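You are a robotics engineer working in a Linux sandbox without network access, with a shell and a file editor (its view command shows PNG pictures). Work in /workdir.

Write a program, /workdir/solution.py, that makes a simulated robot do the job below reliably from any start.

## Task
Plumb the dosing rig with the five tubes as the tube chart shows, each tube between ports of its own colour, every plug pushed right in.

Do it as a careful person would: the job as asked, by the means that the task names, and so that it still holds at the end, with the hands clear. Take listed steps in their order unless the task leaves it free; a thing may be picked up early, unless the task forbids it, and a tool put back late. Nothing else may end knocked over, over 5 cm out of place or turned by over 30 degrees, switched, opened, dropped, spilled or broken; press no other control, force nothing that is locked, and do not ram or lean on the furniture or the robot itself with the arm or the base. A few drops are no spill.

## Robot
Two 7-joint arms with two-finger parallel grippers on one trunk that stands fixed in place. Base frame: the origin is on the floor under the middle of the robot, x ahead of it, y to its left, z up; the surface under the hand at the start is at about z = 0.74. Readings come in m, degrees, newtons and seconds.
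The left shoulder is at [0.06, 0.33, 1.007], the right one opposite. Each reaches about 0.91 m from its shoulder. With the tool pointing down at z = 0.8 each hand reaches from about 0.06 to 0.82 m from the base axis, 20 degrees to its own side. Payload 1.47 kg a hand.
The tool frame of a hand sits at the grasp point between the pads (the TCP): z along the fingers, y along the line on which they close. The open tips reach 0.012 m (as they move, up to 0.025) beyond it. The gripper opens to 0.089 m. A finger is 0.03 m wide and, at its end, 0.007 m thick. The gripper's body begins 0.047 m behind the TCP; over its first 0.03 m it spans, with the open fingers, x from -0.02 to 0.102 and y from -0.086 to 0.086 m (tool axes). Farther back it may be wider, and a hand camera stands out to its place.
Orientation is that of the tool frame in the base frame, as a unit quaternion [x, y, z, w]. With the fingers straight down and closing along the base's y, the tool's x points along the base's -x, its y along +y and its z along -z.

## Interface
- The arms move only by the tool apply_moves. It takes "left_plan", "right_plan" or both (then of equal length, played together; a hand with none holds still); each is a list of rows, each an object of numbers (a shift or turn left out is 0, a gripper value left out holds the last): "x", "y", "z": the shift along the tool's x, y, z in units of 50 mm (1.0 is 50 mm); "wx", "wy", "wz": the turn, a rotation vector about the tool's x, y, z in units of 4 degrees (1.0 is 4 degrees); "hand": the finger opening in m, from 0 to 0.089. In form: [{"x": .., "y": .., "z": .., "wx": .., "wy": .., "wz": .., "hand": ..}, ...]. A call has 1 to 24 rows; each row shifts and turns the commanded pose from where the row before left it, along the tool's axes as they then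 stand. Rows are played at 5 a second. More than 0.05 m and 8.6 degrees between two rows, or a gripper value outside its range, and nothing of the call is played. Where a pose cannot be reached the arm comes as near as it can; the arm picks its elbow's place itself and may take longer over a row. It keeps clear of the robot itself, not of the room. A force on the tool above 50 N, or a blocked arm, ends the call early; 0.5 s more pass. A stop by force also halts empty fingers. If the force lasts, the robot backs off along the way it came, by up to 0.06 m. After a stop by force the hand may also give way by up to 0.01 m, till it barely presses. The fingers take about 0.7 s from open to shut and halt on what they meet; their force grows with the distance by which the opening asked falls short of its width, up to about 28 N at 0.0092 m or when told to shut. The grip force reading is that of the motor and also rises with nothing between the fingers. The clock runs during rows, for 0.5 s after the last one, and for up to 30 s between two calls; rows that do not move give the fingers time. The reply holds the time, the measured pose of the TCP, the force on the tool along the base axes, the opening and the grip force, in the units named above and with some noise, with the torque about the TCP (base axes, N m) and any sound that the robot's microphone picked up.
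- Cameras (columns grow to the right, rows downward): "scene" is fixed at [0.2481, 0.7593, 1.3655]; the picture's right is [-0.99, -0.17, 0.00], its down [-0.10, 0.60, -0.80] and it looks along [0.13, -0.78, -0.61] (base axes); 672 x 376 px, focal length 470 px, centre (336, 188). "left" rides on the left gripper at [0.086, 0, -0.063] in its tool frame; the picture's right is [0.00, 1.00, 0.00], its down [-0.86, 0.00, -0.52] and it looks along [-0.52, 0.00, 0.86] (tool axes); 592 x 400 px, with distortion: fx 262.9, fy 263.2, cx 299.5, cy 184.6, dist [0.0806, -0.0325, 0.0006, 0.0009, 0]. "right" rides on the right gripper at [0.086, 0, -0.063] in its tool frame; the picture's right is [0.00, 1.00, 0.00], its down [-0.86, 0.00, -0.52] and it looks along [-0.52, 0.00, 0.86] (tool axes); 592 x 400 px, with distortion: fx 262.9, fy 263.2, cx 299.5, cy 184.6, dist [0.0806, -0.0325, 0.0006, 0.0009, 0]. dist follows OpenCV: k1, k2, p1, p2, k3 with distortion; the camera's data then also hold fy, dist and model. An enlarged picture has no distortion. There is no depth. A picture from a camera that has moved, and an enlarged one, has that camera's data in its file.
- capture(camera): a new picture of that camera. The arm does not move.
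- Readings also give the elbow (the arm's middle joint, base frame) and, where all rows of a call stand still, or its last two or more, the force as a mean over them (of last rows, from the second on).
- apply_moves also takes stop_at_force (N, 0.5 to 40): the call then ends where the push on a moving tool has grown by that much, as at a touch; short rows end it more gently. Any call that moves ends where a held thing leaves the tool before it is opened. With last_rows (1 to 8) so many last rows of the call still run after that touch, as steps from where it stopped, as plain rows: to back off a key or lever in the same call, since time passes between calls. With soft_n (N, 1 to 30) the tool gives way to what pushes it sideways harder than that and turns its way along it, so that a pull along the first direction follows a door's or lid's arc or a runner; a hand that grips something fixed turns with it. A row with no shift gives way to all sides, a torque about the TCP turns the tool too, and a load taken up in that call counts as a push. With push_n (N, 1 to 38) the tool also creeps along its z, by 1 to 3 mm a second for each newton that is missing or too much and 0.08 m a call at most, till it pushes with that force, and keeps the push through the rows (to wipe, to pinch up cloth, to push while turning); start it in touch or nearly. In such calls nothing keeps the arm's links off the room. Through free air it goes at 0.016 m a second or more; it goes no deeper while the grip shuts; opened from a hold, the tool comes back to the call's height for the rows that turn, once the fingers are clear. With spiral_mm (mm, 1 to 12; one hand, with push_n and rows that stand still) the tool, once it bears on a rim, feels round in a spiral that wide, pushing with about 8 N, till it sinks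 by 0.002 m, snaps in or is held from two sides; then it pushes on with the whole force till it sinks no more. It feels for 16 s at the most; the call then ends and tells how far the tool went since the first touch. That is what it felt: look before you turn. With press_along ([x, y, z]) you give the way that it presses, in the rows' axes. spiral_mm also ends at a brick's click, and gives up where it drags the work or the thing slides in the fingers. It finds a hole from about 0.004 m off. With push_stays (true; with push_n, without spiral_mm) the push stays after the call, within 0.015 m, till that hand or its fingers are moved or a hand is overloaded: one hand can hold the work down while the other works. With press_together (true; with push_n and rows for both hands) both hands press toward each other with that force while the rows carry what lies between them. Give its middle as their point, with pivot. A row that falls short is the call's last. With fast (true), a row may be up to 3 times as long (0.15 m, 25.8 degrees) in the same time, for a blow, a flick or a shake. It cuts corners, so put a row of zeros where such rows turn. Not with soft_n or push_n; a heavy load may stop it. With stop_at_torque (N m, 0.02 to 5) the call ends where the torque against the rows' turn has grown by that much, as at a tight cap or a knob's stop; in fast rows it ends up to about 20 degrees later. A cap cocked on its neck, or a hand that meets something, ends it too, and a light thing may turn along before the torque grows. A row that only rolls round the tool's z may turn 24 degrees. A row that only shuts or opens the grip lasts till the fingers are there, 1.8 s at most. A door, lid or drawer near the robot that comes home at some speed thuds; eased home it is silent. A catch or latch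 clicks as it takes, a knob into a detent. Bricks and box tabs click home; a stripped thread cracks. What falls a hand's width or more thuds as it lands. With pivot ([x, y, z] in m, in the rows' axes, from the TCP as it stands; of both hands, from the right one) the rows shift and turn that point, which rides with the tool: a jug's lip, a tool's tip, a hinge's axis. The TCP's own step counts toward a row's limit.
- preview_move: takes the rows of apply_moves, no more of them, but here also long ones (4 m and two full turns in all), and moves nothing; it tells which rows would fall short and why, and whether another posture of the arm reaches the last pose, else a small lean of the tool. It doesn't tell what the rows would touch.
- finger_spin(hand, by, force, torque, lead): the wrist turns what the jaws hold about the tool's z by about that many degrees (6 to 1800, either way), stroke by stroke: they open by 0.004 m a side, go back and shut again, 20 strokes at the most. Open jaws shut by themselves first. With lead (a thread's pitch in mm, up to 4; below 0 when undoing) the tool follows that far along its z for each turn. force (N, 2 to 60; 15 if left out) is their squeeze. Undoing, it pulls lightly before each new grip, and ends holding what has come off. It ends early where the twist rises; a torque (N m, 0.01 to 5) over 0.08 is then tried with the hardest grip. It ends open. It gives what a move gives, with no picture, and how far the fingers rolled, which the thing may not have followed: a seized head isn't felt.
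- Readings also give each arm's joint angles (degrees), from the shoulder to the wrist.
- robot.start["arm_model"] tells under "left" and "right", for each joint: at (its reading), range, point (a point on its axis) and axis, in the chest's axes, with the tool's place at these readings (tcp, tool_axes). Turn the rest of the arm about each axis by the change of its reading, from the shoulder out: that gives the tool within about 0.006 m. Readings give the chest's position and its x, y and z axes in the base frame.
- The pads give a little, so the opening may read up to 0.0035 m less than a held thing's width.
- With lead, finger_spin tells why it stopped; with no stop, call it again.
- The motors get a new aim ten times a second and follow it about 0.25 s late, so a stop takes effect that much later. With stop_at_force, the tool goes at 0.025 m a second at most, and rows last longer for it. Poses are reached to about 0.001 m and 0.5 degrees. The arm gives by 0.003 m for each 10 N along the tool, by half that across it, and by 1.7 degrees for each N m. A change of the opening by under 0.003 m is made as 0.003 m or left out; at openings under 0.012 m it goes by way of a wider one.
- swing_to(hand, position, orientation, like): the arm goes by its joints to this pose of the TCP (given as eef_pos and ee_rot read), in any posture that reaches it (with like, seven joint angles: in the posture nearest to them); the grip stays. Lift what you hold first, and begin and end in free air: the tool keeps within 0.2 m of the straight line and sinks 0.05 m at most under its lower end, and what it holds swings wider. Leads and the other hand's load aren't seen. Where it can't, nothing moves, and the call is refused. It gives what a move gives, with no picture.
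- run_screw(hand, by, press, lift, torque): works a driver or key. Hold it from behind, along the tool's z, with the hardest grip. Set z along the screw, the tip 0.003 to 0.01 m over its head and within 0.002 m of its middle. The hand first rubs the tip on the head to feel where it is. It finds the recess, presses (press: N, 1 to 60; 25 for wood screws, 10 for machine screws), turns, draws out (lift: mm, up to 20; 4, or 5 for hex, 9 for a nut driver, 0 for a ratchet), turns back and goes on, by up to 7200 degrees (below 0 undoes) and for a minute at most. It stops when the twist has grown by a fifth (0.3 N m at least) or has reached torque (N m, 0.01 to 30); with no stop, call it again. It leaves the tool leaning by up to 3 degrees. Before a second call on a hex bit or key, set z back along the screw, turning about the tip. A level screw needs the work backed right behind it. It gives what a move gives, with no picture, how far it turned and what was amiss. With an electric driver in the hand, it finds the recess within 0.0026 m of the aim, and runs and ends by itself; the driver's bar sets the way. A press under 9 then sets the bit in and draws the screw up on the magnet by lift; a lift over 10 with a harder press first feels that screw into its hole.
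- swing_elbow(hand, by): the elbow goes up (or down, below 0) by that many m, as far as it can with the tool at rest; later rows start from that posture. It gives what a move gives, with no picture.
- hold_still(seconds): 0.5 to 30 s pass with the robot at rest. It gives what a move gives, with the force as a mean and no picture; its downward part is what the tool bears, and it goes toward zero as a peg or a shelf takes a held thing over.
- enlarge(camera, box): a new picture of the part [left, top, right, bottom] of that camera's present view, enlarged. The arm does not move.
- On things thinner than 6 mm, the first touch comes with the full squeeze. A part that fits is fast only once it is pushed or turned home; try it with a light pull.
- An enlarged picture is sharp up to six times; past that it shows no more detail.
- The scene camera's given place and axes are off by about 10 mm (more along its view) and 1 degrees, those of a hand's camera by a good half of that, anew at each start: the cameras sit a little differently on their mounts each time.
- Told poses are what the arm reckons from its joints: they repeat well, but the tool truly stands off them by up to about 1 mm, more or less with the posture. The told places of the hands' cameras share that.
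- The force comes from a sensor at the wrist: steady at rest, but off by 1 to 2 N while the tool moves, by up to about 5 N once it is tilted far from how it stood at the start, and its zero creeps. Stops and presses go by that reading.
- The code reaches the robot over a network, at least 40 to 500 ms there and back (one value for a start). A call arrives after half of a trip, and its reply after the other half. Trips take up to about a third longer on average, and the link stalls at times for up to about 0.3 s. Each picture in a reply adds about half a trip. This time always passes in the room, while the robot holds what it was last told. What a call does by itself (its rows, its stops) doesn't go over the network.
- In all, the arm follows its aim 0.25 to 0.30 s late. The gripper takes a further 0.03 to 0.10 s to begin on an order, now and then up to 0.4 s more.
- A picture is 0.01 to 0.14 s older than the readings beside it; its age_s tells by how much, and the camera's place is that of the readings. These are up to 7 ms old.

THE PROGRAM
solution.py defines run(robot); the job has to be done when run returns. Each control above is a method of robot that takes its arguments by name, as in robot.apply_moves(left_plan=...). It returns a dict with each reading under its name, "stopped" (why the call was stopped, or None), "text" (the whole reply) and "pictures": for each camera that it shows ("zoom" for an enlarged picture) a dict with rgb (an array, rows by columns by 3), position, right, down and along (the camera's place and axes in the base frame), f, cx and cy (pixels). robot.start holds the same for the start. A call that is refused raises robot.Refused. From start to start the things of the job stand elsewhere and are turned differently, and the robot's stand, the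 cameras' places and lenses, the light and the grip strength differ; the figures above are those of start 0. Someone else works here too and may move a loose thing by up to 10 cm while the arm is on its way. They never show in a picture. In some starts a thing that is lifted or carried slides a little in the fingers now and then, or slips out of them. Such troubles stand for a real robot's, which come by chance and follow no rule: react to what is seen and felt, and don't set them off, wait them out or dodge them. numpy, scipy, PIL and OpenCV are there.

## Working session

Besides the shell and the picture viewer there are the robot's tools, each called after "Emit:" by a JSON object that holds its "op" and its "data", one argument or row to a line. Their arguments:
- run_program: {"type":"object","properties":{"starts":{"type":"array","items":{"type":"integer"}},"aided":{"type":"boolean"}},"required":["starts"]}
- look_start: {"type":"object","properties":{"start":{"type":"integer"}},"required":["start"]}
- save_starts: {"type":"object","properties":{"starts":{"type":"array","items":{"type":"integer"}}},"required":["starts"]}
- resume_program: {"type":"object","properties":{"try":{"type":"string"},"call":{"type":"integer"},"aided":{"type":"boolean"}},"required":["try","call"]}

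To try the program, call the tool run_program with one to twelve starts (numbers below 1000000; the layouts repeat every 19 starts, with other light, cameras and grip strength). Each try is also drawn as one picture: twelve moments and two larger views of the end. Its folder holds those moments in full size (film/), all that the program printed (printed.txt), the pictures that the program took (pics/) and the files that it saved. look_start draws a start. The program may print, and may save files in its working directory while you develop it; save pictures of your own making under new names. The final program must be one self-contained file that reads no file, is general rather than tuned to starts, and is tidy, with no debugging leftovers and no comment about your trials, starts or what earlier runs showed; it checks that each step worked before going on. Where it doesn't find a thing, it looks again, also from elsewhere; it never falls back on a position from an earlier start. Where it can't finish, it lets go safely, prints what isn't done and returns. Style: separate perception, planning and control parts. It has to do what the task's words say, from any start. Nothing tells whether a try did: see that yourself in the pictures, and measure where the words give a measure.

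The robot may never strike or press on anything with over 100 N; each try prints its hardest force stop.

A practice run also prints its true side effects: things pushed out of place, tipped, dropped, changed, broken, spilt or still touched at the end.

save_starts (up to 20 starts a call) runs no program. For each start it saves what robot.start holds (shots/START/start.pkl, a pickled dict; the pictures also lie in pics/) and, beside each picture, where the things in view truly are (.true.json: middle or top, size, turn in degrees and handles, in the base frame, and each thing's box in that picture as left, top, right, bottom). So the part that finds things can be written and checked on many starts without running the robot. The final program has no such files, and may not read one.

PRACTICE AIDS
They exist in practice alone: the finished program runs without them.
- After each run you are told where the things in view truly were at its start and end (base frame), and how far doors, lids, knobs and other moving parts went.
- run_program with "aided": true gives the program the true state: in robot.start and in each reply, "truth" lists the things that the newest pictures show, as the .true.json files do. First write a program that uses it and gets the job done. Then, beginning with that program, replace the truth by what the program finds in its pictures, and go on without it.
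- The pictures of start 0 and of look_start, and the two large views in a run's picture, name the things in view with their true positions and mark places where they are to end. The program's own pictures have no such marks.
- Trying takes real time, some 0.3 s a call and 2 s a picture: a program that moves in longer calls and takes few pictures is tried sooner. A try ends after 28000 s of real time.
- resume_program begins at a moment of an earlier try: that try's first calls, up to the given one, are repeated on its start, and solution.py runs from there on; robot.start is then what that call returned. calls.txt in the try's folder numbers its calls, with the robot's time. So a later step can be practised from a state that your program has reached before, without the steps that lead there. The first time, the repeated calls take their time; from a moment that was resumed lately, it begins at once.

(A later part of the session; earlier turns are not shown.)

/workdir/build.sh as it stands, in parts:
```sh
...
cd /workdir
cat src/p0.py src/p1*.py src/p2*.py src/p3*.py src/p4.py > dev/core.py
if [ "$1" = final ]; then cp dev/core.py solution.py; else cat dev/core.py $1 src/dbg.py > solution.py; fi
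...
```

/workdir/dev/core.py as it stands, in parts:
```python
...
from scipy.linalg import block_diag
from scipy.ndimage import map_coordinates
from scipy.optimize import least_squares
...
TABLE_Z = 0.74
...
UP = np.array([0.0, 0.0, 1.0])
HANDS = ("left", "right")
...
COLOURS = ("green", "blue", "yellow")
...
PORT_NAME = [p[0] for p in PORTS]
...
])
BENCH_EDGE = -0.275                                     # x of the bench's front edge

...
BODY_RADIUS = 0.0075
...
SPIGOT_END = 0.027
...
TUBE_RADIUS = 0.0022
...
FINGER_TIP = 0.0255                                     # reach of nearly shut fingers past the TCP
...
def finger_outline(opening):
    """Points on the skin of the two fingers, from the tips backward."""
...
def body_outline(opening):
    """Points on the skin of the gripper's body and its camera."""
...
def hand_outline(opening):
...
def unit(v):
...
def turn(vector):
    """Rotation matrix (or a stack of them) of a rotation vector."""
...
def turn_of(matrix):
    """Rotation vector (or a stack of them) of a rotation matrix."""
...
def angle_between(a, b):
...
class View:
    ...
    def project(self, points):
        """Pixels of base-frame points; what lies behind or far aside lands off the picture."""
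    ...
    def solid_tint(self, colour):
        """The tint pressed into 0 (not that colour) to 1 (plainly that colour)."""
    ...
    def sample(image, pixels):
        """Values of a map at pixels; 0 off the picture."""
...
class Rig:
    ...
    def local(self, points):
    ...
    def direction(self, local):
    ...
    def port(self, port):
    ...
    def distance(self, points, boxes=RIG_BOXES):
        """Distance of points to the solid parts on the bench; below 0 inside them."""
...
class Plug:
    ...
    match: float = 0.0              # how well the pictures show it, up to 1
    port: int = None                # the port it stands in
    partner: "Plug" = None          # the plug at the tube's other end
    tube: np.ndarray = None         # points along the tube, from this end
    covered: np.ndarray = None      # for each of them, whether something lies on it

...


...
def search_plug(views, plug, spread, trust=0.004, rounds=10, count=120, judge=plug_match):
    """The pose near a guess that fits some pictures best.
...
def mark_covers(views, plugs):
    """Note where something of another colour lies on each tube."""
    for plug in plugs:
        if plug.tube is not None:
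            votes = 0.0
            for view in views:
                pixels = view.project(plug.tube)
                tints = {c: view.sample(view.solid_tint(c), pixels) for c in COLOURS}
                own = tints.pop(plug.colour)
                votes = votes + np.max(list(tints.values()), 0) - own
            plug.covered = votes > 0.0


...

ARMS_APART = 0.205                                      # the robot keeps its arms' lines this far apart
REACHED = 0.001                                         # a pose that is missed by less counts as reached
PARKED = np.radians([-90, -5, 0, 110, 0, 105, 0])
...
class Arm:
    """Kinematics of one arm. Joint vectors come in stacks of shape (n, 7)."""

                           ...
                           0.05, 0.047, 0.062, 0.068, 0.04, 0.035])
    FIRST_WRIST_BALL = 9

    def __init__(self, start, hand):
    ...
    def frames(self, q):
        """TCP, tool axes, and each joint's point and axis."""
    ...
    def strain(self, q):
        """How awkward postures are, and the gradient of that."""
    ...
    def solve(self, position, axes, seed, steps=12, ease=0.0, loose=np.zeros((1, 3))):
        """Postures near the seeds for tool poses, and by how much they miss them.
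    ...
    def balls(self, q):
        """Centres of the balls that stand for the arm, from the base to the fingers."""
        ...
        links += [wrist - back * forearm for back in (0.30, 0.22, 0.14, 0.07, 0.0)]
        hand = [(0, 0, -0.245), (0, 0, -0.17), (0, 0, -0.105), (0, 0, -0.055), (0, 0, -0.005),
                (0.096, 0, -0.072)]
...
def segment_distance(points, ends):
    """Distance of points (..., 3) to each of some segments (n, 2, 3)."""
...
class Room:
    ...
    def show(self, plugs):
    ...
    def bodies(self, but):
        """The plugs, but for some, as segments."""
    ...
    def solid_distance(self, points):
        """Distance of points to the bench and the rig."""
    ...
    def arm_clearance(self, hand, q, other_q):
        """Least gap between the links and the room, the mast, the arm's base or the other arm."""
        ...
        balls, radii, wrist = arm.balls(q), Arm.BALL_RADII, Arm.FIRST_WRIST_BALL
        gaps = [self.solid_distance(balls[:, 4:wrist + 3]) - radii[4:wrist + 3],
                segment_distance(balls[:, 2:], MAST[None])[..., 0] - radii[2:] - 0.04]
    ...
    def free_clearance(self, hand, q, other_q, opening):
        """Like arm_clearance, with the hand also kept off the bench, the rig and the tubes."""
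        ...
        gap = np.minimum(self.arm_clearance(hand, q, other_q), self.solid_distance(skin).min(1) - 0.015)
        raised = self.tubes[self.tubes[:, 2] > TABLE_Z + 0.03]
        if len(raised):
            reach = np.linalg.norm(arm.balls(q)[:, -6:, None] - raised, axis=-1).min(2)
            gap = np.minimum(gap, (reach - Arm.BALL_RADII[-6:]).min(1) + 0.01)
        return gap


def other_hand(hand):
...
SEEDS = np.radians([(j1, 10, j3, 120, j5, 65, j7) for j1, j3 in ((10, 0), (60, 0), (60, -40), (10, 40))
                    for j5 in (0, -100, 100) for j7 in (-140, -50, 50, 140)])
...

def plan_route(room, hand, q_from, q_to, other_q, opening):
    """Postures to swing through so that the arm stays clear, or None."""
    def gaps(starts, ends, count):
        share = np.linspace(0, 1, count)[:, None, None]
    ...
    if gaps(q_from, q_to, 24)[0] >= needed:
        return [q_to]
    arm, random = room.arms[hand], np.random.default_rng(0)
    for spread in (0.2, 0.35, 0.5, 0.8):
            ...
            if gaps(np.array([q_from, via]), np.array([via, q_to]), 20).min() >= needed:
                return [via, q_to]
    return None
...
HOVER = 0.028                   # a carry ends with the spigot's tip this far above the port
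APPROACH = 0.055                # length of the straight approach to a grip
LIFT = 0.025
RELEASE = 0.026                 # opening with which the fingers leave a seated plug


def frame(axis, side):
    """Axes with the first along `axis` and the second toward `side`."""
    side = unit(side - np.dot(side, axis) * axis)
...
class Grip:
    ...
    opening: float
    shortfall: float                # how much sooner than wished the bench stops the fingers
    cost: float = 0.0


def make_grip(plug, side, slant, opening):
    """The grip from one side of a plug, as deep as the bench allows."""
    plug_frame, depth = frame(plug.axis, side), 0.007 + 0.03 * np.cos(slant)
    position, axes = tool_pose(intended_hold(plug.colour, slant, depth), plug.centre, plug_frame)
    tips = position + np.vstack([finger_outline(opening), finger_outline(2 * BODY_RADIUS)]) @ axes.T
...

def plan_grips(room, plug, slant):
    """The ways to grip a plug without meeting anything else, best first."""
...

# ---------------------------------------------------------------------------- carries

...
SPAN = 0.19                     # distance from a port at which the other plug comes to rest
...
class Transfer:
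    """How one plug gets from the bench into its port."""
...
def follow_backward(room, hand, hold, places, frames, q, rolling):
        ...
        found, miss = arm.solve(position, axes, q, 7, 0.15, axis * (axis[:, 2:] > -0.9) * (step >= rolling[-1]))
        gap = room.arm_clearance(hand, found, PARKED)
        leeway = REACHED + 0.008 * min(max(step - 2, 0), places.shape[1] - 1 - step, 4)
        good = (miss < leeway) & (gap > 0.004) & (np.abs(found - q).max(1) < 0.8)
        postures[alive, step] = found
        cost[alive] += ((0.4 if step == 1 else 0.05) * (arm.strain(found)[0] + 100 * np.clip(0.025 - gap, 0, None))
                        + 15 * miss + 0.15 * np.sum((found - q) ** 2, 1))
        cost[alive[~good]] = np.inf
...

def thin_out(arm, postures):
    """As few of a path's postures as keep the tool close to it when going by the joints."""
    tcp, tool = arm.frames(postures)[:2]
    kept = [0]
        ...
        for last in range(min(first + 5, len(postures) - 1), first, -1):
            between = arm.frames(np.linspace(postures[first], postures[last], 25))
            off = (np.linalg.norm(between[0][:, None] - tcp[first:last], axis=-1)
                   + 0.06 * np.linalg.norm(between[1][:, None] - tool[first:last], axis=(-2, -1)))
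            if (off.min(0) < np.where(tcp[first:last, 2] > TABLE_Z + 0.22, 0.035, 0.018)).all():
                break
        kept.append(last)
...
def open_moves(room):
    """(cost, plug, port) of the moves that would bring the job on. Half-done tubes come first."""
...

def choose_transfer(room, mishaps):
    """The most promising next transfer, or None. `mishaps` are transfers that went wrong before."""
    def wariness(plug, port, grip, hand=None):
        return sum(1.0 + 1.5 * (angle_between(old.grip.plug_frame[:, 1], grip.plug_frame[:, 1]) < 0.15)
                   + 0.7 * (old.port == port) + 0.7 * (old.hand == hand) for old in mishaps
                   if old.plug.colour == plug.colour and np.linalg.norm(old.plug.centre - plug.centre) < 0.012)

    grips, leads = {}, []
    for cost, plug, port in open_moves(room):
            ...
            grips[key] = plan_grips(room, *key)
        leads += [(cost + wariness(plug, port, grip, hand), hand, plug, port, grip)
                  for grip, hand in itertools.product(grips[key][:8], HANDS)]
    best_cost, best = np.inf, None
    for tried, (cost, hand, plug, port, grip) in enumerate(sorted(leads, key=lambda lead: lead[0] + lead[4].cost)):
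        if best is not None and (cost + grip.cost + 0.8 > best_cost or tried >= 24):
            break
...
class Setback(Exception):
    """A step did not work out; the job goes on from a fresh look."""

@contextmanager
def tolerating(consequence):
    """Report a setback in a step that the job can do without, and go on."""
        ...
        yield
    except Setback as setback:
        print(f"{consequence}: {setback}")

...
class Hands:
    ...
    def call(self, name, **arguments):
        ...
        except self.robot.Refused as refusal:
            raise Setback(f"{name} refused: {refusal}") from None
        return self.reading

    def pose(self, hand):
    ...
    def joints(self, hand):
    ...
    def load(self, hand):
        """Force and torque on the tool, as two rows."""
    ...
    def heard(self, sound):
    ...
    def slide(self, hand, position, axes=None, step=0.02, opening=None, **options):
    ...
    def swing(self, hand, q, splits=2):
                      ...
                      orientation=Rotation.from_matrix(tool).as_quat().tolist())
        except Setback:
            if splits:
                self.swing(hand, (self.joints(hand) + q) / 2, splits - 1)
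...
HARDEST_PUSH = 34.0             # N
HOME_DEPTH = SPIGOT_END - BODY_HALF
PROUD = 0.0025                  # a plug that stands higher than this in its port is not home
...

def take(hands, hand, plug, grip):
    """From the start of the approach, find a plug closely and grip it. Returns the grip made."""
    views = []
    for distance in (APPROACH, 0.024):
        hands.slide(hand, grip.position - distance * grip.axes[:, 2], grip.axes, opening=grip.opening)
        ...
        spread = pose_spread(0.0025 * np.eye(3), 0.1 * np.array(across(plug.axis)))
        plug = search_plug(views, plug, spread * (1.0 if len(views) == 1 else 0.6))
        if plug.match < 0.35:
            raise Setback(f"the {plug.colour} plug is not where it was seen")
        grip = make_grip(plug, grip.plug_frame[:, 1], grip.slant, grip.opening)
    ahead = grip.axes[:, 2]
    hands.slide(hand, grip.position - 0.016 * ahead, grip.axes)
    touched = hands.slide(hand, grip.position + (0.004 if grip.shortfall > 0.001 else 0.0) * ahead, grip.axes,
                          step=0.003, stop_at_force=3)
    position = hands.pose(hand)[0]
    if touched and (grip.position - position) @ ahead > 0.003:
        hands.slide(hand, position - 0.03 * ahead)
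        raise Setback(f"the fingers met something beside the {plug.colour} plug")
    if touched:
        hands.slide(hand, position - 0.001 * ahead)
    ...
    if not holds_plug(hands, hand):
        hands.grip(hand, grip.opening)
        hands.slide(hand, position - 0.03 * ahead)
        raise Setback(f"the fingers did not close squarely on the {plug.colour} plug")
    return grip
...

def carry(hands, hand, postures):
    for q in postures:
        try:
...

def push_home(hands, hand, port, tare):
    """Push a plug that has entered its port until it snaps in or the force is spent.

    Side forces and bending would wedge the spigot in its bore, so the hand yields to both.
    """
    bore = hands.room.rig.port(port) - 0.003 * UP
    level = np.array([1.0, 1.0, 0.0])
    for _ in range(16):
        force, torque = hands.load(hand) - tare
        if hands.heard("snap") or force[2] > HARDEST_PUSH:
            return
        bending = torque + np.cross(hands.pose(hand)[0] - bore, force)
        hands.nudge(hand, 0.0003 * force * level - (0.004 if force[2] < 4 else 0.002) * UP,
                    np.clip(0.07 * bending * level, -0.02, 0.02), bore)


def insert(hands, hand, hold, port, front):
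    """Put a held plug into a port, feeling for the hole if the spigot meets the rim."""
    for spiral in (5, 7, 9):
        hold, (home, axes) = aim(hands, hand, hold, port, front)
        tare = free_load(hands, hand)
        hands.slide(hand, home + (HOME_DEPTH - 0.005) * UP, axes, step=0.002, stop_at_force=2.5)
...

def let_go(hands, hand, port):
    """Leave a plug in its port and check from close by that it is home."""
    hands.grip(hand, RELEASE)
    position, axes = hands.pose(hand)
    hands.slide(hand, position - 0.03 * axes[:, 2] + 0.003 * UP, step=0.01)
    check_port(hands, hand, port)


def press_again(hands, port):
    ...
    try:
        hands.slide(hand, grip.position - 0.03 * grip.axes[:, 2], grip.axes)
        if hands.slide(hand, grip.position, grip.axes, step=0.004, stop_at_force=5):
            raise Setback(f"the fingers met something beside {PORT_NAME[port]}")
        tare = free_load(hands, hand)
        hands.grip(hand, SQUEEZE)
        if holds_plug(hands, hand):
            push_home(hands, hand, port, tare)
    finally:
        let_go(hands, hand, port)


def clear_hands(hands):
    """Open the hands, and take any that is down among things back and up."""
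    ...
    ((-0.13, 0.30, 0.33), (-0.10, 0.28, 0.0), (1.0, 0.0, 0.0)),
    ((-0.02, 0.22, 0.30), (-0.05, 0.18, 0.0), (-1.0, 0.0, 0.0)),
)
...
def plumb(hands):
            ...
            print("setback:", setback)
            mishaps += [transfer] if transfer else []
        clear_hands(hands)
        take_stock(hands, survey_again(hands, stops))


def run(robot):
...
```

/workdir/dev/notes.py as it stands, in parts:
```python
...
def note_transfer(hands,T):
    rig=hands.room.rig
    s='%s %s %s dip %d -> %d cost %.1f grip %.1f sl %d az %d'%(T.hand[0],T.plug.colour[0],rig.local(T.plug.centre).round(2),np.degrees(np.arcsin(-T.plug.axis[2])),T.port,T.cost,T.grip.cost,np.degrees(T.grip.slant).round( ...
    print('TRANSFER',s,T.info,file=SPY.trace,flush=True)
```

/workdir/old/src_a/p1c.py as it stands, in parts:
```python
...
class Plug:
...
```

View /workdir/dev/v.png

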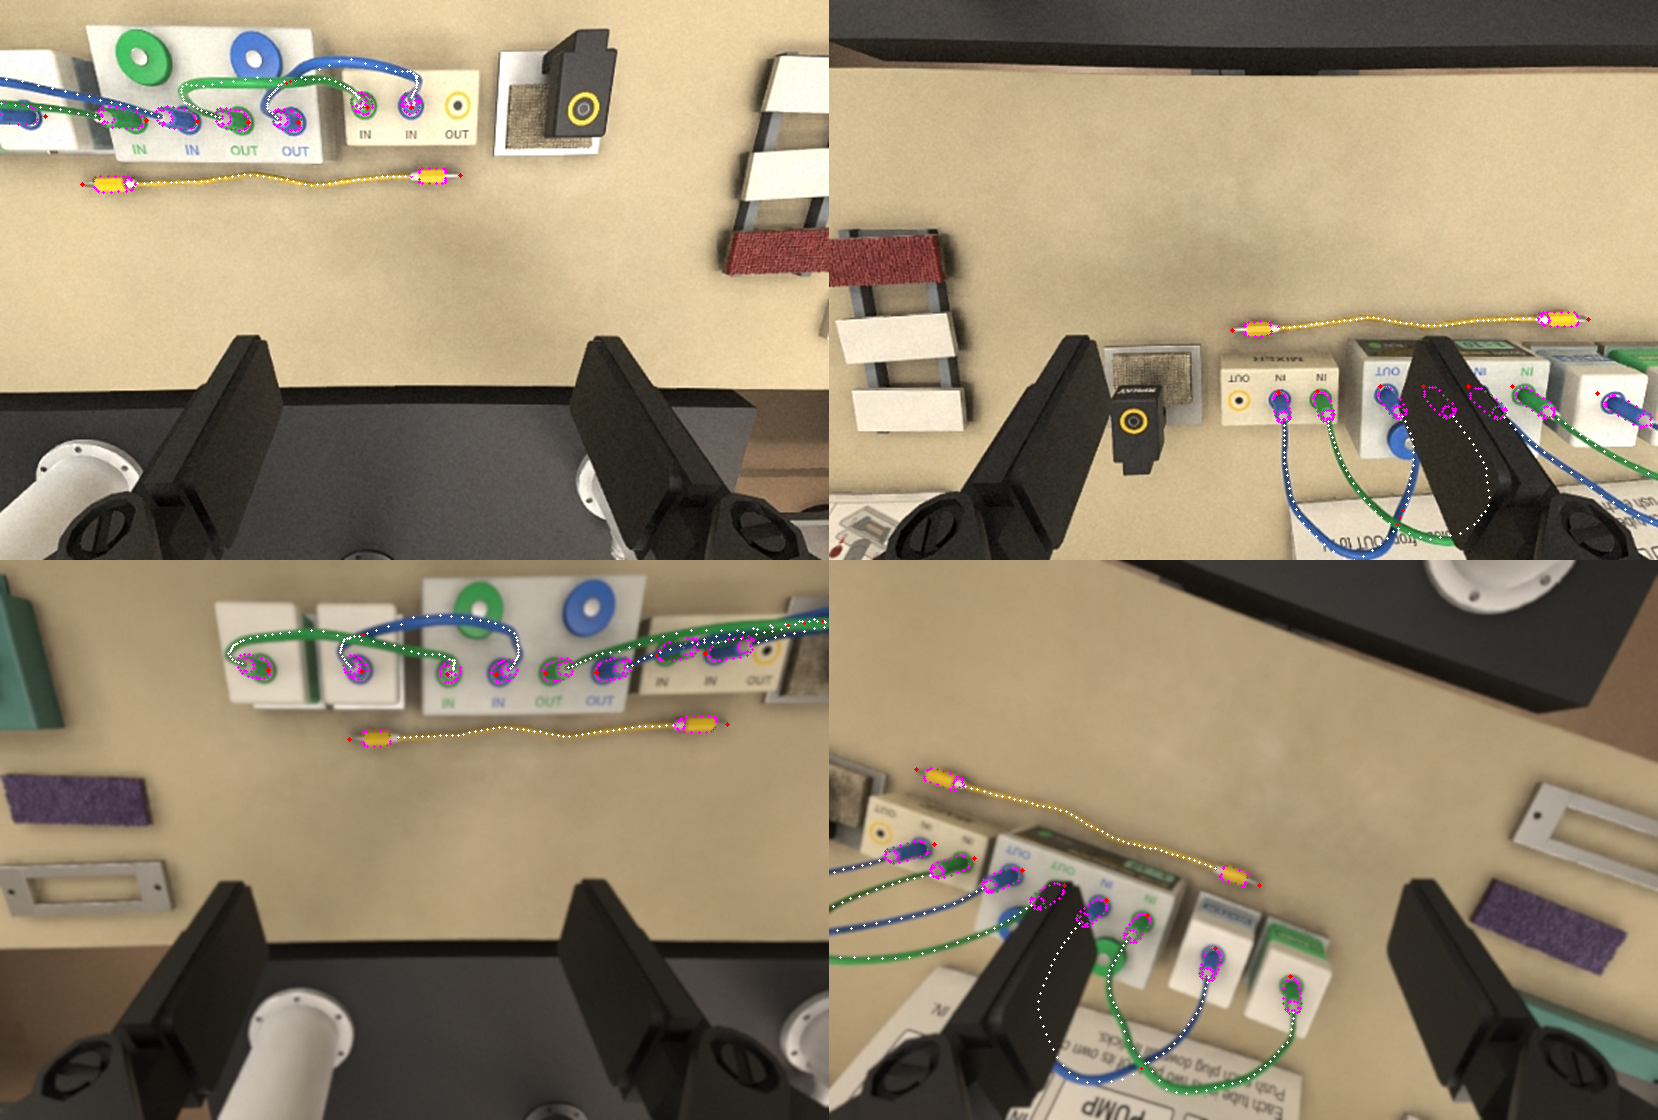

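```bash
cd /workdir/dev && cat > t44.py <<'E'
from st import *
def reasons(room,plug,rolls=(0,-10,10,-20,20,-30,30),slants=(84,90)):
    upper = frame(plug.axis, UP)[:, 1]
    for roll,lean in itertools.product(rolls,slants):
        o=[]
        for opening in (0.024,0.020):
            g=make_grip(plug,turn(plug.axis*np.radians(roll))@upper,np.radians(lean),opening)
            if g.plug_frame[0,1]>0.05: continue
            f=g.position+finger_outline(opening)@g.axes.T; b=g.position+body_outline(opening)@g.axes.T
            o.append('o%d short %.1f fing %.1f body %.1f plugs %.1f'%(opening*1e3,g.shortfall*1e3,room.rig.distance(f).min()*1e3,room.solid_distance(b).min()*1e3,1e3*(segment_distance(np.vstack([f,b]),room.bodies(but=[plug])).min()-BODY_RADIUS)))
        if o: print('   ',roll,lean,' | '.join(o))
for run in ('024_start16','024_start4'):
    for k in (0,-1):
        room,V=state(run,k)
        for p in room.plugs:
            if p.colour=='yellow':
                print(run,k,room.rig.local(p.centre).round(3),p.axis.round(2))
                if k==-1: reasons(room,p)
E
python3 t44.py
```

```text
024_start16 0 [-0.076  0.174  0.009] [0.09 0.99 0.12]
024_start16 0 [-0.032 -0.125  0.009] [ 0.38 -0.92  0.12]
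024_start16 -1 [-0.074  0.179  0.008] [-0.12  0.99  0.08]
    0 84 o24 short 4.3 fing -2.2 body 5.1 plugs 5.2 | o20 short 4.3 fing -0.2 body 5.1 plugs 5.2
    0 90 o24 short 1.2 fing -1.5 body 7.0 plugs 9.8 | o20 short 1.2 fing 0.5 body 7.0 plugs 10.3
    -10 84 o24 short 7.4 fing 9.2 body 17.9 plugs 12.5 | o20 short 7.1 fing 10.7 body 17.7 plugs 13.3
    -10 90 o24 short 4.3 fing 10.3 body 19.4 plugs 19.0 | o20 short 4.0 fing 11.7 body 19.0 plugs 19.6
    -20 84 o24 short 10.7 fing 19.9 body 30.0 plugs 30.6 | o20 short 10.0 fing 20.9 body 29.5 plugs 30.9
    -20 90 o24 short 7.5 fing 19.9 body 31.5 plugs 34.8 | o20 short 6.9 fing 20.9 body 31.0 plugs 35.1
    -30 84 o24 short 14.2 fing 25.5 body 41.6 plugs 51.2 | o20 short 13.1 fing 25.5 body 41.2 plugs 51.5
    -30 90 o24 short 11.1 fing 25.5 body 42.8 plugs 54.0 | o20 short 10.0 fing 25.5 body 42.4 plugs 54.2
024_start16 -1 [-0.032 -0.126  0.008] [ 0.16 -0.99  0.03]
    0 84 o24 short 4.0 fing -11.7 body 8.4 plugs -5.8 | o20 short 4.0 fing -9.7 body 8.4 plugs -3.9
    0 90 o24 short 0.8 fing -12.0 body 18.7 plugs -5.9 | o20 short 0.8 fing -10.1 body 18.7 plugs -3.9
    10 84 o24 short 7.0 fing -8.4 body 17.5 plugs 5.7 | o20 short 6.8 fing -6.5 body 17.3 plugs 7.4
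    10 90 o24 short 3.9 fing -9.2 body 26.8 plugs 4.7 | o20 short 3.6 fing -7.3 body 26.6 plugs 6.6
    20 84 o24 short 10.3 fing -3.8 body 29.0 plugs 20.9 | o20 short 9.7 fing -2.2 body 28.5 plugs 21.2
    20 90 o24 short 7.1 fing -4.8 body 33.4 plugs 19.0 | o20 short 6.5 fing -3.2 body 32.7 plugs 20.1
    30 84 o24 short 13.8 fing -0.1 body 37.0 plugs 27.3 | o20 short 12.7 fing 1.1 body 36.0 plugs 29.0
    30 90 o24 short 10.6 fing -1.6 body 39.9 plugs 26.9 | o20 short 9.6 fing -0.5 body 39.0 plugs 28.7
024_start4 0 [-0.055  0.129  0.008] [-0.03  1.    0.05]
024_start4 0 [-0.046 -0.18   0.009] [-0.   -1.    0.07]
024_start4 -1 [-0.046 -0.18   0.008] [ 0.   -1.    0.06]
    0 84 o24 short 4.0 fing 0.7 body 4.9 plugs -2.4 | o20 short 4.0 fing 2.2 body 4.9 plugs -2.2
    0 90 o24 short 0.9 fing 1.1 body 16.2 plugs -0.7 | o20 short 0.9 fing 2.3 body 16.2 plugs -0.6
    10 84 o24 short 7.1 fing 6.0 body 11.5 plugs 13.9 | o20 short 6.8 fing 7.9 body 11.2 plugs 14.1
    10 90 o24 short 3.9 fing 5.9 body 22.7 plugs 13.5 | o20 short 3.7 fing 7.8 body 22.4 plugs 13.8
    20 84 o24 short 10.3 fing 10.4 body 22.2 plugs 31.8 | o20 short 9.7 fing 12.1 body 21.6 plugs 31.8
    20 90 o24 short 7.2 fing 10.3 body 32.5 plugs 31.2 | o20 short 6.6 fing 12.0 body 31.9 plugs 31.1
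    30 84 o24 short 13.9 fing 13.7 body 34.6 plugs 39.9 | o20 short 12.8 fing 14.8 body 33.7 plugs 41.6
    30 90 o24 short 10.7 fing 13.6 body 42.9 plugs 39.9 | o20 short 9.7 fing 14.7 body 42.5 plugs 41.6
024_start4 -1 [-0.055  0.129  0.009] [-0.02  1.    0.07]
    0 84 o24 short 3.9 fing -6.9 body 3.9 plugs -1.4 | o20 short 3.9 fing -5.0 body 3.9 plugs -1.7
    0 90 o24 short 0.8 fing -6.9 body 7.1 plugs -4.3 | o20 short 0.8 fing -4.9 body 7.1 plugs -4.9
    -10 84 o24 short 7.0 fing 1.6 body 13.9 plugs 4.6 | o20 short 6.7 fing 1.9 body 13.7 plugs 4.6
    -10 90 o24 short 3.8 fing 1.6 body 16.9 plugs 0.4 | o20 short 3.6 fing 1.9 body 16.6 plugs 0.4
    -20 84 o24 short 10.2 fing 8.1 body 26.5 plugs 20.8 | o20 short 9.6 fing 7.2 body 26.0 plugs 21.4
    -20 90 o24 short 7.1 fing 8.1 body 26.2 plugs 18.7 | o20 short 6.5 fing 7.2 body 25.6 plugs 19.3
    -30 84 o24 short 13.7 fing 12.4 body 39.0 plugs 39.7 | o20 short 12.7 fing 13.2 body 37.9 plugs 39.7
    -30 90 o24 short 10.6 fing 12.5 body 39.0 plugs 37.2 | o20 short 9.6 fing 13.2 body 37.8 plugs 37.2
```

```bash
cd /workdir/dev && cat > mkstates.py <<'E'
from st import *
# cache of surveyed rooms: (run,k) -> plugs, for planner tests
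out={}
for run in sorted(os.listdir('/workdir/runs')):
    if not run.startswith(tuple(sys.argv[2:])): continue
    S=pickle.load(open(f'/workdir/runs/{run}/surveys.pkl','rb'))
    for k in range(len(S)):
        if len(S[k]['gaps'])==10: continue
        room,V=state(run,k); out[run,k]=(room.rig,room.gaps,room.plugs)
pickle.dump(out,open(sys.argv[1],'wb')); print(len(out))
E
(OMP_NUM_THREADS=1 python3 mkstates.py states23.pkl 023 & OMP_NUM_THREADS=1 timeout 560 python3 mkstates.py states24.pkl 024_start1 024_start0 ; wait) 2>&1 | tail; ls /workdir/runs | grep ^023 | tr '\n' ' '; grep -h -o "stopped[^']*" /workdir/runs/024_*/trace.txt | sed 's/[0-9]\+/N/g' | sort | uniq -c | sort -rn | head
```

```text
69
83
023_start0 023_start1 023_start10 023_start14 023_start3 023_start5 023_start7 023_start9     114 stopped in row N (right hand): touch lies on the row
     95 stopped in row N (left hand): touch lies on the row
     58 stopped in row N (right hand): it sank and bears again, or is held fro
     56 stopped in row N (left hand): it sank and bears again, or is held from
     16 stopped in row N (left hand): the arm was blocked (forearm on somethin
     12 stopped in row N (right hand): the arm was blocked (forearm on somethi
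      3 stopped (right hand): the force on the tool passed its limit at N N (the readings are from after the stop); the commanded pose is now the measured one
      3 stopped (right hand): the force on the tool passed its limit at N N (
      1 stopped in row N (left hand): the arm was blocked; the commanded pose 
      1 stopped (right hand): the held thing left the tool; the commanded pose
```

```bash
cd /workdir/dev && (OMP_NUM_THREADS=1 python3 mkstates.py states24b.pkl 024_start2 024_start3 024_start4 024_start6 024_start8 > /dev/null 2>&1 &) ; cat > t45.py <<'E'
from st import *
ST={}
for f in ('states23.pkl','states24.pkl'): ST.update(pickle.load(open(f,'rb')))
def crossings(plugs):
    T=[p for k,p in enumerate(plugs) if p.tube is not None and p.partner not in plugs[:k] and p.port is None and p.partner.port is None]
    for a,b in itertools.combinations(T,2):
        d=cdist(a.tube[:,:2],b.tube[:,:2]); m=d.min(1)
        for i in range(len(m)):
            if m[i]<0.004 and m[i]==m[max(0,i-5):i+6].min():
                j=d[i].argmin(); da=a.tube[min(i+1,len(m)-1)]-a.tube[max(i-1,0)]; db=b.tube[min(j+1,len(b.tube)-1)]-b.tube[max(j-1,0)]
                yield a,b,i,j,np.degrees(np.arccos(abs(unit(da[:2])@unit(db[:2]))))
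if __name__=='__main__':
  for (run,k),(rig,gaps,plugs) in ST.items():
    if k: continue
    for a,b,i,j,ang in crossings(plugs):
        za=a.tube[max(0,i-3):i+4,2].mean()-TABLE_Z; zb=b.tube[max(0,j-3):j+4,2].mean()-TABLE_Z
        print(run,a.colour[0],b.colour[0],i,j,'ang %.0f'%ang,'z %.1f %.1f'%(za*1e3,zb*1e3),'cov',a.covered[max(0,i-2):i+3].sum(),b.covered[max(0,j-2):j+3].sum())
E
python3 t45.py
```

```text
023_start0 g b 5 16 ang 7 z 4.9 5.3 cov 0 3
023_start0 g b 32 8 ang 0 z 4.6 2.6 cov 3 3
023_start0 g b 40 17 ang 11 z 4.9 2.2 cov 0 4
023_start1 g b 37 36 ang 20 z 6.3 2.5 cov 0 2
023_start1 b b 9 22 ang 46 z 4.4 6.2 cov 0 0
023_start1 b y 32 21 ang 49 z 2.4 6.6 cov 2 0
023_start14 g b 9 29 ang 32 z 3.3 13.3 cov 4 0
023_start14 g b 9 28 ang 30 z 3.3 12.2 cov 4 0
023_start14 b b 26 31 ang 5 z 13.0 11.3 cov 0 0
023_start14 b b 37 20 ang 14 z 11.7 8.0 cov 0 0
023_start9 g b 28 11 ang 30 z 5.0 2.4 cov 0 2
024_start0 g b 31 7 ang 3 z 3.9 3.1 cov 1 3
024_start0 g b 42 18 ang 21 z 6.9 2.8 cov 0 3
024_start0 g b 5 17 ang 23 z 6.0 2.2 cov 1 1
024_start13 b y 26 9 ang 7 z 3.7 6.7 cov 5 0
024_start15 b y 21 7 ang 21 z 2.8 7.4 cov 5 0
024_start16 g y 16 28 ang 15 z 2.2 6.4 cov 4 0
```

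```bash
cd /workdir && cp -r src old/src_024 && cp dev/core.py dev/core_old.py && python3 - <<'E'
def sub(f,pairs):
    s=open(f).read()
    for a,b in pairs:
        assert s.count(a)==1,(f,a,s.count(a))
        s=s.replace(a,b)
    open(f,'w').write(s)

sub('src/p0.py',[("""BENCH_EDGE = -0.275 ""","""ARCHES = np.array([((-0.04, -0.32, 0.0), (0.10, 0.24, 0.21))])      # room that fitted tubes may take up
BENCH_EDGE = -0.275 """),
("from scipy.ndimage import map_coordinates","from scipy.ndimage import map_coordinates, uniform_filter1d")])

sub('src/p1c.py',[('''    """Note where something of another colour lies on each tube."""
    for plug in plugs:
        if plug.tube is not None:
            votes = 0.0
            for view in views:
                pixels = view.project(plug.tube)
                tints = {c: view.sample(view.solid_tint(c), pixels) for c in COLOURS}
                own = tints.pop(plug.colour)
                votes = votes + np.max(list(tints.values()), 0) - own
            plug.covered = votes > 0.0
''','''    """Note where something lies on each tube: another colour hides it, its own runs higher."""
    traced = [plug for plug in plugs if plug.tube is not None]
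    for plug in traced:
        votes = 0.0
        for view in views:
            tints = {c: view.sample(view.solid_tint(c), view.project(plug.tube)) for c in COLOURS}
            own = tints.pop(plug.colour)
            votes = votes + np.max(list(tints.values()), 0) - own
        plug.covered = votes > 0.0
        for other in traced:
            if other.colour == plug.colour and other not in (plug, plug.partner):
                apart = cdist(plug.tube[:, :2], other.tube[:, :2])
                over = uniform_filter1d(other.tube[:, 2], 7)[apart.argmin(1)] - uniform_filter1d(plug.tube[:, 2], 7)
                plug.covered |= (apart.min(1) < 0.004) & (over > 0.0005) & (over < 0.02)
''')])

sub('src/p2.py',[("ARMS_APART = 0.205   ","ARMS_APART = 0.215   "),
("""    FIRST_WRIST_BALL = 9
""","""    HOUSINGS = np.array([0.0] * 4 + [0.025] * 6 + [0.01] + [0.0] * 5)       # motors that stick out of the balls
    FIRST_WRIST_BALL = 9
"""),
("hand = [(0, 0, -0.245),","hand = [(0, 0, -0.255),"),
("self.solid_distance(balls[:, 4:wrist + 3]) - radii[4:wrist + 3],","self.solid_distance(balls[:, 4:wrist + 3]) - (radii + Arm.HOUSINGS)[4:wrist + 3],"),
("""        raised = self.tubes[self.tubes[:, 2] > TABLE_Z + 0.03]
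        if len(raised):
            reach = np.linalg.norm(arm.balls(q)[:, -6:, None] - raised, axis=-1).min(2)
            gap = np.minimum(gap, (reach - Arm.BALL_RADII[-6:]).min(1) + 0.01)
        return gap
""","""        if self.gaps:
            gap = np.minimum(gap, self.rig.distance(skin, ARCHES).min(1))
        raised = self.tubes[self.tubes[:, 2] > TABLE_Z + 0.03]
        if len(raised):
            reach = np.linalg.norm(arm.balls(q)[:, -6:, None] - raised, axis=-1).min(2)
            gap = np.minimum(gap, (reach - Arm.BALL_RADII[-6:]).min(1))
        return gap
"""),
("""def plan_route(room, hand, q_from, q_to, other_q, opening):
    \"\"\"Postures to swing through so that the arm stays clear, or None.\"\"\"
""","""def in_free_air(room, hand, q, other_q, opening):
    \"\"\"The posture itself, or one with the hand lifted and drawn back if it is down among things.\"\"\"
    arm = room.arms[hand]
    tcp, tool = arm.frames(q[None])[:2]
    shifts = np.array([(-back, 0.0, up) for back in (0.0, 0.03, 0.07) for up in (0.05, 0.10, 0.16)])
    found, miss = arm.solve(tcp + shifts, tool, np.tile(q, (len(shifts), 1)), 10, 0.1)
    options = np.vstack([q, found])
    worth = (np.minimum(room.free_clearance(hand, options, other_q, opening), 0.03)
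             - np.r_[0.0, 0.005 + 0.04 * np.linalg.norm(shifts, axis=1) + miss]
             - 0.004 * np.abs(options - q).max(1))
    return options[np.argmax(worth)]


def plan_route(room, hand, q_from, q_to, other_q, opening):
    \"\"\"Postures to swing through so that the arm stays clear, or None.\"\"\"
    leave, arrive = (in_free_air(room, hand, q, other_q, opening) for q in (q_from, q_to))
    vias = plan_crossing(room, hand, leave, arrive, other_q, opening)
    if vias is None:
        return None
    route = [q_from, leave, *vias, arrive, q_to]
    return [q for last, q in zip(route, route[1:]) if not np.array_equal(last, q)]


def plan_crossing(room, hand, q_from, q_to, other_q, opening):
    \"\"\"The postures, if any, by which to go between two in free air. None if there is no way.\"\"\"
"""),
("""        return [q_to]
    arm, random""","""        return []
    arm, random"""),
("return [via, q_to]","return [via]"),
])

s=open('src/p2b.py').read()
old=s[s.index("def plan_grips("):s.index("# ---------------------------------------------------------------------------- carries")]
new='''def plan_grips(room, plug, slant, least_depth=0.003):
    """The ways to grip a plug without meeting anything else, best first."""
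    upper = frame(plug.axis, UP if np.hypot(*plug.axis[:2]) > 0.2 else room.rig.direction((-1.0, 0.0, 0.0)))[:, 1]
    bodies = room.bodies(but=[plug])
    tubes = room.tubes
    if plug.tube is not None:
        tubes = tubes[cdist(tubes, plug.tube[:10]).min(1) > 1e-6]
    tubes = tubes[np.linalg.norm(tubes - plug.centre, axis=1) < 0.2]
    grips = []
    for roll, lean in itertools.product(ROLLS, (slant, *OTHER_SLANTS)):
        options = []
        for opening, tightness in OPENINGS:
            grip = make_grip(plug, turn(plug.axis * roll) @ upper, lean, opening)
            if grip.depth < (0.001 if roll == 0 and lean == slant else least_depth):
                continue
            skin = grip.position + hand_outline(opening) @ grip.axes.T
            room_for_body = room.solid_distance(grip.position + body_outline(opening) @ grip.axes.T).min()
            room_for_hand = min(room.rig.distance(skin).min(), room_for_body)
            if room_for_hand < 0.002:
                continue
            shut = grip.position + finger_outline(2 * BODY_RADIUS) @ grip.axes.T
            swept = np.vstack([skin, shut] + [skin - back * grip.axes[:, 2] for back in (0.02, 0.04)])
            grip.cost = (0.3 * abs(roll) + 80 * grip.shortfall + 200 * max(0.0, 0.004 - grip.depth) + tightness
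                         + 1.0 * (lean != slant) + 300 * max(0.0, 0.008 - room_for_hand)
                         + min(8.0, 800 * max(0.0, 0.004 + BODY_RADIUS - segment_distance(swept, bodies).min())))
            if len(tubes):
                weights = np.where(np.linalg.norm(tubes - plug.centre, axis=1) < 0.04, 900, 250)
                grip.cost += (weights * np.clip(0.005 + TUBE_RADIUS - cdist(swept, tubes).min(0), 0, None)).max()
            options.append(grip)
        grips += sorted(options, key=lambda grip: grip.cost)[:1]
    return sorted(grips, key=lambda grip: grip.cost)


'''
s=s.replace(old,new); open('src/p2b.py','w').write(s)
sub('src/p2b.py',[("""RELEASE = 0.026                 # opening with which the fingers leave a seated plug
""","""RELEASE = 0.026                 # opening with which the fingers leave a seated plug
ROLLS = np.radians([0, -9, 9, -18, 18, -32, 32, -50, 50, -75, 75])      # of the hand round a plug, from above
OTHER_SLANTS = np.radians([70, 89])
OPENINGS = ((0.034, 0.0), (0.025, 0.5), (0.021, 1.5))                   # for the approach, each with a cost
"""),
("""    shortfall: float                # how much sooner than wished the bench stops the fingers
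    cost: float = 0.0
""","""    shortfall: float                # how much sooner than wished the bench stops the fingers
    cost: float = 0.0

    @property
    def depth(self):
        \"\"\"How far the middle of the fingertips reaches past the plug's axis.\"\"\"
        return float((self.hold.centre - FINGER_TIP * UP) @ frame(self.hold.axis, -UP)[:, 1])
"""),
("    port: int\n    grip: Grip\n","    port: int                       # None if the plug is only moved to a freer place\n    grip: Grip\n"),
("""        gap = room.arm_clearance(hand, found, PARKED)
        leeway""","""        gap = room.arm_clearance(hand, found, PARKED)
        rearing = np.clip(arm.frames(found)[1][:, 2, 2] - 0.1, 0, None)
        leeway"""),
("+ 15 * miss + 0.15","+ 15 * miss + 0.5 * rearing + 0.15"),
('''def thin_out(arm, postures):
    """As few of a path's postures as keep the tool close to it when going by the joints."""
''','''def thin_out(room, hand, postures):
    """As few of a path's postures as keep the tool close to it when going by the joints."""
    arm = room.arms[hand]
'''),
("""            between = arm.frames(np.linspace(postures[first], postures[last], 25))
""","""            q = np.linspace(postures[first], postures[last], 25)
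            between = arm.frames(q)
"""),
("""            if (off.min(0) < np.where(tcp[first:last, 2] > TABLE_Z + 0.22, 0.035, 0.018)).all():
""","""            if ((off.min(0) < np.where(tcp[first:last, 2] > TABLE_Z + 0.22, 0.035, 0.018)).all()
                    and room.arm_clearance(hand, q, PARKED).min() > -0.005):
"""),
('''def choose_transfer(room, mishaps):
    """The most promising next transfer, or None. `mishaps` are transfers that went wrong before."""
    def wariness(plug, port, grip, hand=None):
        return sum(1.0 + 1.5 * (angle_between(old.grip.plug_frame[:, 1], grip.plug_frame[:, 1]) < 0.15)
                   + 0.7 * (old.port == port) + 0.7 * (old.hand == hand) for old in mishaps
                   if old.plug.colour == plug.colour and np.linalg.norm(old.plug.centre - plug.centre) < 0.012)

''','''def wariness(mishaps, hand, plug, port, grip):
    """A cost for being like transfers that went wrong before."""
    return sum(1.0 + 1.5 * (angle_between(old.grip.axes[:, 2], grip.axes[:, 2]) < 0.2)
               + 0.7 * (old.port == port) + 1.0 * (old.hand == hand) for old in mishaps
               if old.plug.colour == plug.colour and np.linalg.norm(old.plug.centre - plug.centre) < 0.012)


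def choose_transfer(room, mishaps):
    """The most promising next transfer to a port, or None."""
'''),
("wariness(plug, port, grip, hand), hand, plug, port, grip)","wariness(mishaps, hand, plug, port, grip), hand, plug, port, grip)"),
("grips[key][:8]","grips[key][:14]"),
("tried >= 24","tried >= 32"),
])
s=open('src/p2b.py').read().rstrip('\n')+'''


def freer_place(room, plug):
    """A level shift that brings a plug toward the open middle of the bench."""
    shifts = np.array([room.rig.direction((x, y, 0.0)) for x in (-0.08, -0.05, 0.0, 0.05, 0.08)
                       for y in (-0.05, 0.0, 0.05) if x or y])
    places = plug.centre + shifts
    x, y, _ = room.rig.local(places).T
    cost = (10 * np.abs(x + 0.13) + 10 * np.clip(np.abs(y + 0.04) - 0.28, 0, None) + np.linalg.norm(shifts, axis=1)
            + 40 * np.clip(0.04 - segment_distance(places, room.bodies(but=[plug])).min(1), 0, None))
    if plug.partner is not None and plug.partner.port is not None:
        cost += 40 * np.clip(np.abs(np.linalg.norm((places - plug.partner.centre)[:, :2], axis=1) - SPAN) - 0.02, 0, None)
    return shifts[np.argmin(cost)]


def choose_shift(room, mishaps):
    """A transfer that moves an awkwardly lying plug to a freer place, or None. A slight grip will do."""
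    options = []
    for plug in dict.fromkeys(plug for _, plug, _ in open_moves(room)):
        shift = freer_place(room, plug)
        for grip, hand in itertools.product(plan_grips(room, plug, np.radians(84), -0.001)[:8], HANDS):
            arm, postures, fits = room.arms[hand], [SEEDS], True
            for offset in (-APPROACH * grip.axes[:, 2], 0.0, LIFT * UP, LIFT * UP + shift):
                q, miss = arm.solve(grip.position + offset, grip.axes, postures[-1], 36 if postures[-1] is SEEDS else 8, 0.2)
                fits = fits & (miss < REACHED) & (room.arm_clearance(hand, q, PARKED) > 0.004)
                postures.append(q)
            cost = np.where(fits, arm.strain(postures[2])[0], np.inf) + wariness(mishaps, hand, plug, None, grip)
            k = np.argmin(cost)
            if fits[k]:
                way = np.array(postures)[:, k]
                options.append(Transfer(hand, plug, None, grip, None, way[1], way[3:], None, cost[k] + grip.cost))
    return min(options, key=lambda transfer: transfer.cost, default=None)
'''
open('src/p2b.py','w').write(s)

sub('src/p3.py',[('''@contextmanager
''','''class Rethink(Setback):
    """A plan does not fit what a closer look showed; nothing has been moved yet."""


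@contextmanager
'''),
("""            raise Setback(f"{name} refused: {refusal}") from None
        return self.reading
""","""            raise Refusal(f"{name} refused: {refusal}") from None
        if any(words in (self.reading["stopped"] or "") for words in ("was blocked", "passed its limit")):
            raise Setback(self.reading["stopped"])
        return self.reading
"""),
('''class Rethink(''','''class Refusal(Setback):
    """The robot would not carry out a call."""


class Rethink('''),
("""        except Setback:
            if splits:""","""        except Refusal:
            if splits:"""),
])

sub('src/p3b.py',[('''    """From the start of the approach, find a plug closely and grip it. Returns the grip made."""
    views = []
''','''    """From the start of the approach, find a plug closely and grip it. Returns the grip made."""
    views = []
'''),
("""        plug = search_plug(views, plug, spread * (1.0 if len(views) == 1 else 0.6))
        if plug.match < 0.35:
            raise Setback(f"the {plug.colour} plug is not where it was seen")
""","""        found = search_plug(views, plug, spread * (1.0 if len(views) == 1 else 0.6))
        if found.match < 0.35:
            raise Setback(f"the {plug.colour} plug is not where it was seen")
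        plug.centre, plug.axis = found.centre, found.axis
"""),
("""    hands.slide(hand, grip.position - 0.016 * ahead, grip.axes)
""","""    hands.slide(hand, grip.position - 0.016 * ahead, grip.axes)
    check_approach(hands, hand, grip)
"""),
("""    position = hands.pose(hand)[0]
    if touched and (grip.position - position) @ ahead > 0.003:
        hands.slide(hand, position - 0.03 * ahead)
        raise Setback(f"the fingers met something beside the {plug.colour} plug")
""","""    check_approach(hands, hand, grip)
    position = hands.pose(hand)[0]
    if (grip.position - position) @ ahead > 0.003:
        raise Setback(f"the fingers did not get down beside the {plug.colour} plug")
"""),
("""        hands.grip(hand, grip.opening)
        hands.slide(hand, position - 0.03 * ahead)
        raise Setback(f"the fingers did not close""","""        hands.grip(hand, grip.opening)
        raise Setback(f"the fingers did not close"""),
('''def take(hands''','''def check_approach(hands, hand, grip):
    position, axes = hands.pose(hand)
    aside = np.linalg.norm(np.cross(position - grip.position, grip.axes[:, 2]))
    if aside > 0.003 or np.linalg.norm(turn_of(axes.T @ grip.axes)) > 0.06:
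        raise Rethink(f"the {hand} hand cannot line up with the {grip.hold.colour} plug")


def take(hands'''),
('''    Side forces and bending would wedge the spigot in its bore, so the hand yields to both.
    """
    bore = hands.room.rig.port(port) - 0.003 * UP
    level = np.array([1.0, 1.0, 0.0])
    for _ in range(16):
        force, torque = hands.load(hand) - tare
        if hands.heard("snap") or force[2] > HARDEST_PUSH:
            return
        bending = torque + np.cross(hands.pose(hand)[0] - bore, force)
        hands.nudge(hand, 0.0003 * force * level - (0.004 if force[2] < 4 else 0.002) * UP,
                    np.clip(0.07 * bending * level, -0.02, 0.02), bore)
''','''    Side forces and bending would wedge the spigot in its bore, so the hand yields to both.
    Returns by how much the arm has given under the push.
    """
    bore = hands.room.rig.port(port) - 0.003 * UP
    level = np.array([1.0, 1.0, 0.0])
    commanded = hands.pose(hand)[0][2]
    with tolerating("a push was cut short"):
        for _ in range(16):
            force, torque = hands.load(hand) - tare
            if hands.heard("snap") or force[2] > HARDEST_PUSH:
                break
            bending = torque + np.cross(hands.pose(hand)[0] - bore, force)
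            step = 0.004 if force[2] < 4 else 0.002
            hands.nudge(hand, 0.0003 * force * level - step * UP, np.clip(0.07 * bending * level, -0.02, 0.02), bore)
            commanded -= step
        return hands.pose(hand)[0][2] - commanded
    return 0.0
'''),
('''    """Put a held plug into a port, feeling for the hole if the spigot meets the rim."""''',
'''    """Put a held plug's spigot into a port, feeling for the hole if it meets the rim.

    Returns what the wrist read before the touch.
    """'''),
("""            push_home(hands, hand, port, tare)
            return
        hands.slide(hand, position + (HOVER""","""            return tare
        hands.slide(hand, position + (HOVER"""),
('''def let_go(hands, hand, port):
    """Leave a plug in its port and check from close by that it is home."""
    hands.grip(hand, RELEASE)
    position, axes = hands.pose(hand)
    hands.slide(hand, position - 0.03 * axes[:, 2] + 0.003 * UP, step=0.01)
    check_port(hands, hand, port)
''','''def seat(hands, hand, port, tare):
    """Push a plug home, let go of it and check from close by how it stands."""
    give = push_home(hands, hand, port, tare)
    hands.grip(hand, RELEASE)
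    hands.slide(hand, hands.pose(hand)[0] + (give + 0.002) * UP)
    position, axes = hands.pose(hand)
    hands.slide(hand, position - 0.03 * axes[:, 2] + 0.002 * UP, step=0.01)
    check_port(hands, hand, port)
'''),
("""    try:
        hands.slide(hand, grip.position - 0.03 * grip.axes[:, 2], grip.axes)
        if hands.slide(hand, grip.position, grip.axes, step=0.004, stop_at_force=5):
            raise Setback(f"the fingers met something beside {PORT_NAME[port]}")
        tare = free_load(hands, hand)
        hands.grip(hand, SQUEEZE)
        if holds_plug(hands, hand):
            push_home(hands, hand, port, tare)
    finally:
        let_go(hands, hand, port)
""","""    hands.slide(hand, grip.position - 0.03 * grip.axes[:, 2], grip.axes)
    check_port(hands, hand, port)
    if hands.room.gaps.get(port, 0.0) <= PROUD:
        return
    if hands.slide(hand, grip.position, grip.axes, step=0.004, stop_at_force=5):
        raise Setback(f"the fingers met something beside {PORT_NAME[port]}")
    tare = free_load(hands, hand)
    hands.grip(hand, SQUEEZE)
    if not holds_plug(hands, hand):
        raise Setback(f"the fingers did not close squarely on the plug in {PORT_NAME[port]}")
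    seat(hands, hand, port, tare)
"""),
])
s=open('src/p3b.py').read()
s=s[:s.index("def clear_hands(")]+'''def withdraw(hands, hand):
    """Take a hand back along its fingers and up above the tubes; if it meets one, round it by the front."""
    position, axes = hands.pose(hand)
    if position[2] > TABLE_Z + FREE_HEIGHT - 0.02:
        return
    hands.slide(hand, position - 0.025 * axes[:, 2] + 0.004 * UP, stop_at_force=8)
    for _ in range(4):
        if not hands.slide(hand, np.r_[hands.pose(hand)[0][:2], TABLE_Z + FREE_HEIGHT], stop_at_force=5):
            return
        hands.slide(hand, hands.pose(hand)[0] - (0.03, 0.0, 0.003), stop_at_force=8)


def clear_hands(hands):
    """Open the hands and bring them into free air."""
    for hand in HANDS:
        with tolerating("a hand was left where it is"):
            if hands.opening(hand) < 0.02:
                hands.grip(hand, RELEASE)
            if not hands.parked(hand):
                withdraw(hands, hand)


def lay_down(hands, hand):
    hands.slide(hand, hands.pose(hand)[0] - LIFT * UP, step=0.004, stop_at_force=3)


def put_back(hands, hand, way):
    """Carry a plug back along as much of a way as it has come, and lay it down."""
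    hands.slide(hand, hands.pose(hand)[0] + 0.02 * UP, stop_at_force=5)
    here = np.argmin(np.linalg.norm(way - hands.joints(hand), axis=1))
    carry(hands, hand, np.vstack([hands.joints(hand), way[here::-1]]))
    lay_down(hands, hand)


def run_transfer(hands, transfer):
    hand, room = transfer.hand, hands.room
    hands.park(other_hand(hand))
    hands.grip(hand, transfer.grip.opening)
    hands.travel(hand, transfer.above)
    grip = take(hands, hand, transfer.plug, transfer.grip)
    try:
        hands.slide(hand, hands.pose(hand)[0] + LIFT * UP, step=0.01)
        carry(hands, hand, transfer.carry)
        if transfer.port is None:
            lay_down(hands, hand)
            return
        tare = insert(hands, hand, grip.hold, transfer.port, transfer.front)
    except Setback as setback:
        if holds_plug(hands, hand):
            with tolerating("the plug was not put back"):
                put_back(hands, hand, transfer.carry)
        raise setback
    room.show([plug for plug in room.plugs if plug not in (transfer.plug, transfer.plug.partner)])
    room.tubes = np.vstack([room.tubes, transfer.arch])
    seat(hands, hand, transfer.port, tare)
'''
open('src/p3b.py','w').write(s)
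sub('src/p3b.py',[("""def carry(hands, hand, postures):
    for q in postures:""","""def carry(hands, hand, way):
    \"\"\"Take a held plug along some postures, from the first of them.\"\"\"
    for q in thin_out(hands.room, hand, way):"""),
("HOME_DEPTH = SPIGOT_END","FREE_HEIGHT = 0.23              # above the bench, over the tops of the tubes\nHOME_DEPTH = SPIGOT_END"),
("        raise setback\n","        raise\n"),("    except Setback as setback:\n","    except Setback:\n")])
sub('src/p4.py',[("choose_transfer(room, mishaps)\n","choose_transfer(room, mishaps) or choose_shift(room, mishaps)\n"),
("""            mishaps += [transfer] if transfer else []
""","""            mishaps += [transfer] if transfer else []
            if isinstance(setback, Rethink):
                clear_hands(hands)
                continue
"""),
("((-0.02, 0.22, 0.30), (-0.05, 0.18, 0.0)","((-0.02, 0.22, 0.35), (-0.05, 0.18, 0.0)")])
sub('dev/notes.py',[("-> %d cost","-> %s cost"),("np.degrees(np.arcsin(T.front[1])).round())","np.degrees(np.arcsin(T.front[1])).round() if T.port is not None else 0)"),("T.info","getattr(T,'info','')"),("sl %d az","sl %d d%.1f o%d az"),("np.degrees(T.grip.slant).round(),","np.degrees(T.grip.slant).round(),T.grip.depth*1e3,T.grip.opening*1e3,")])
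E
./build.sh dev/notes.py; ls dev/states*
```

```text
2057 solution.py
dev/states23.pkl
dev/states24.pkl
```

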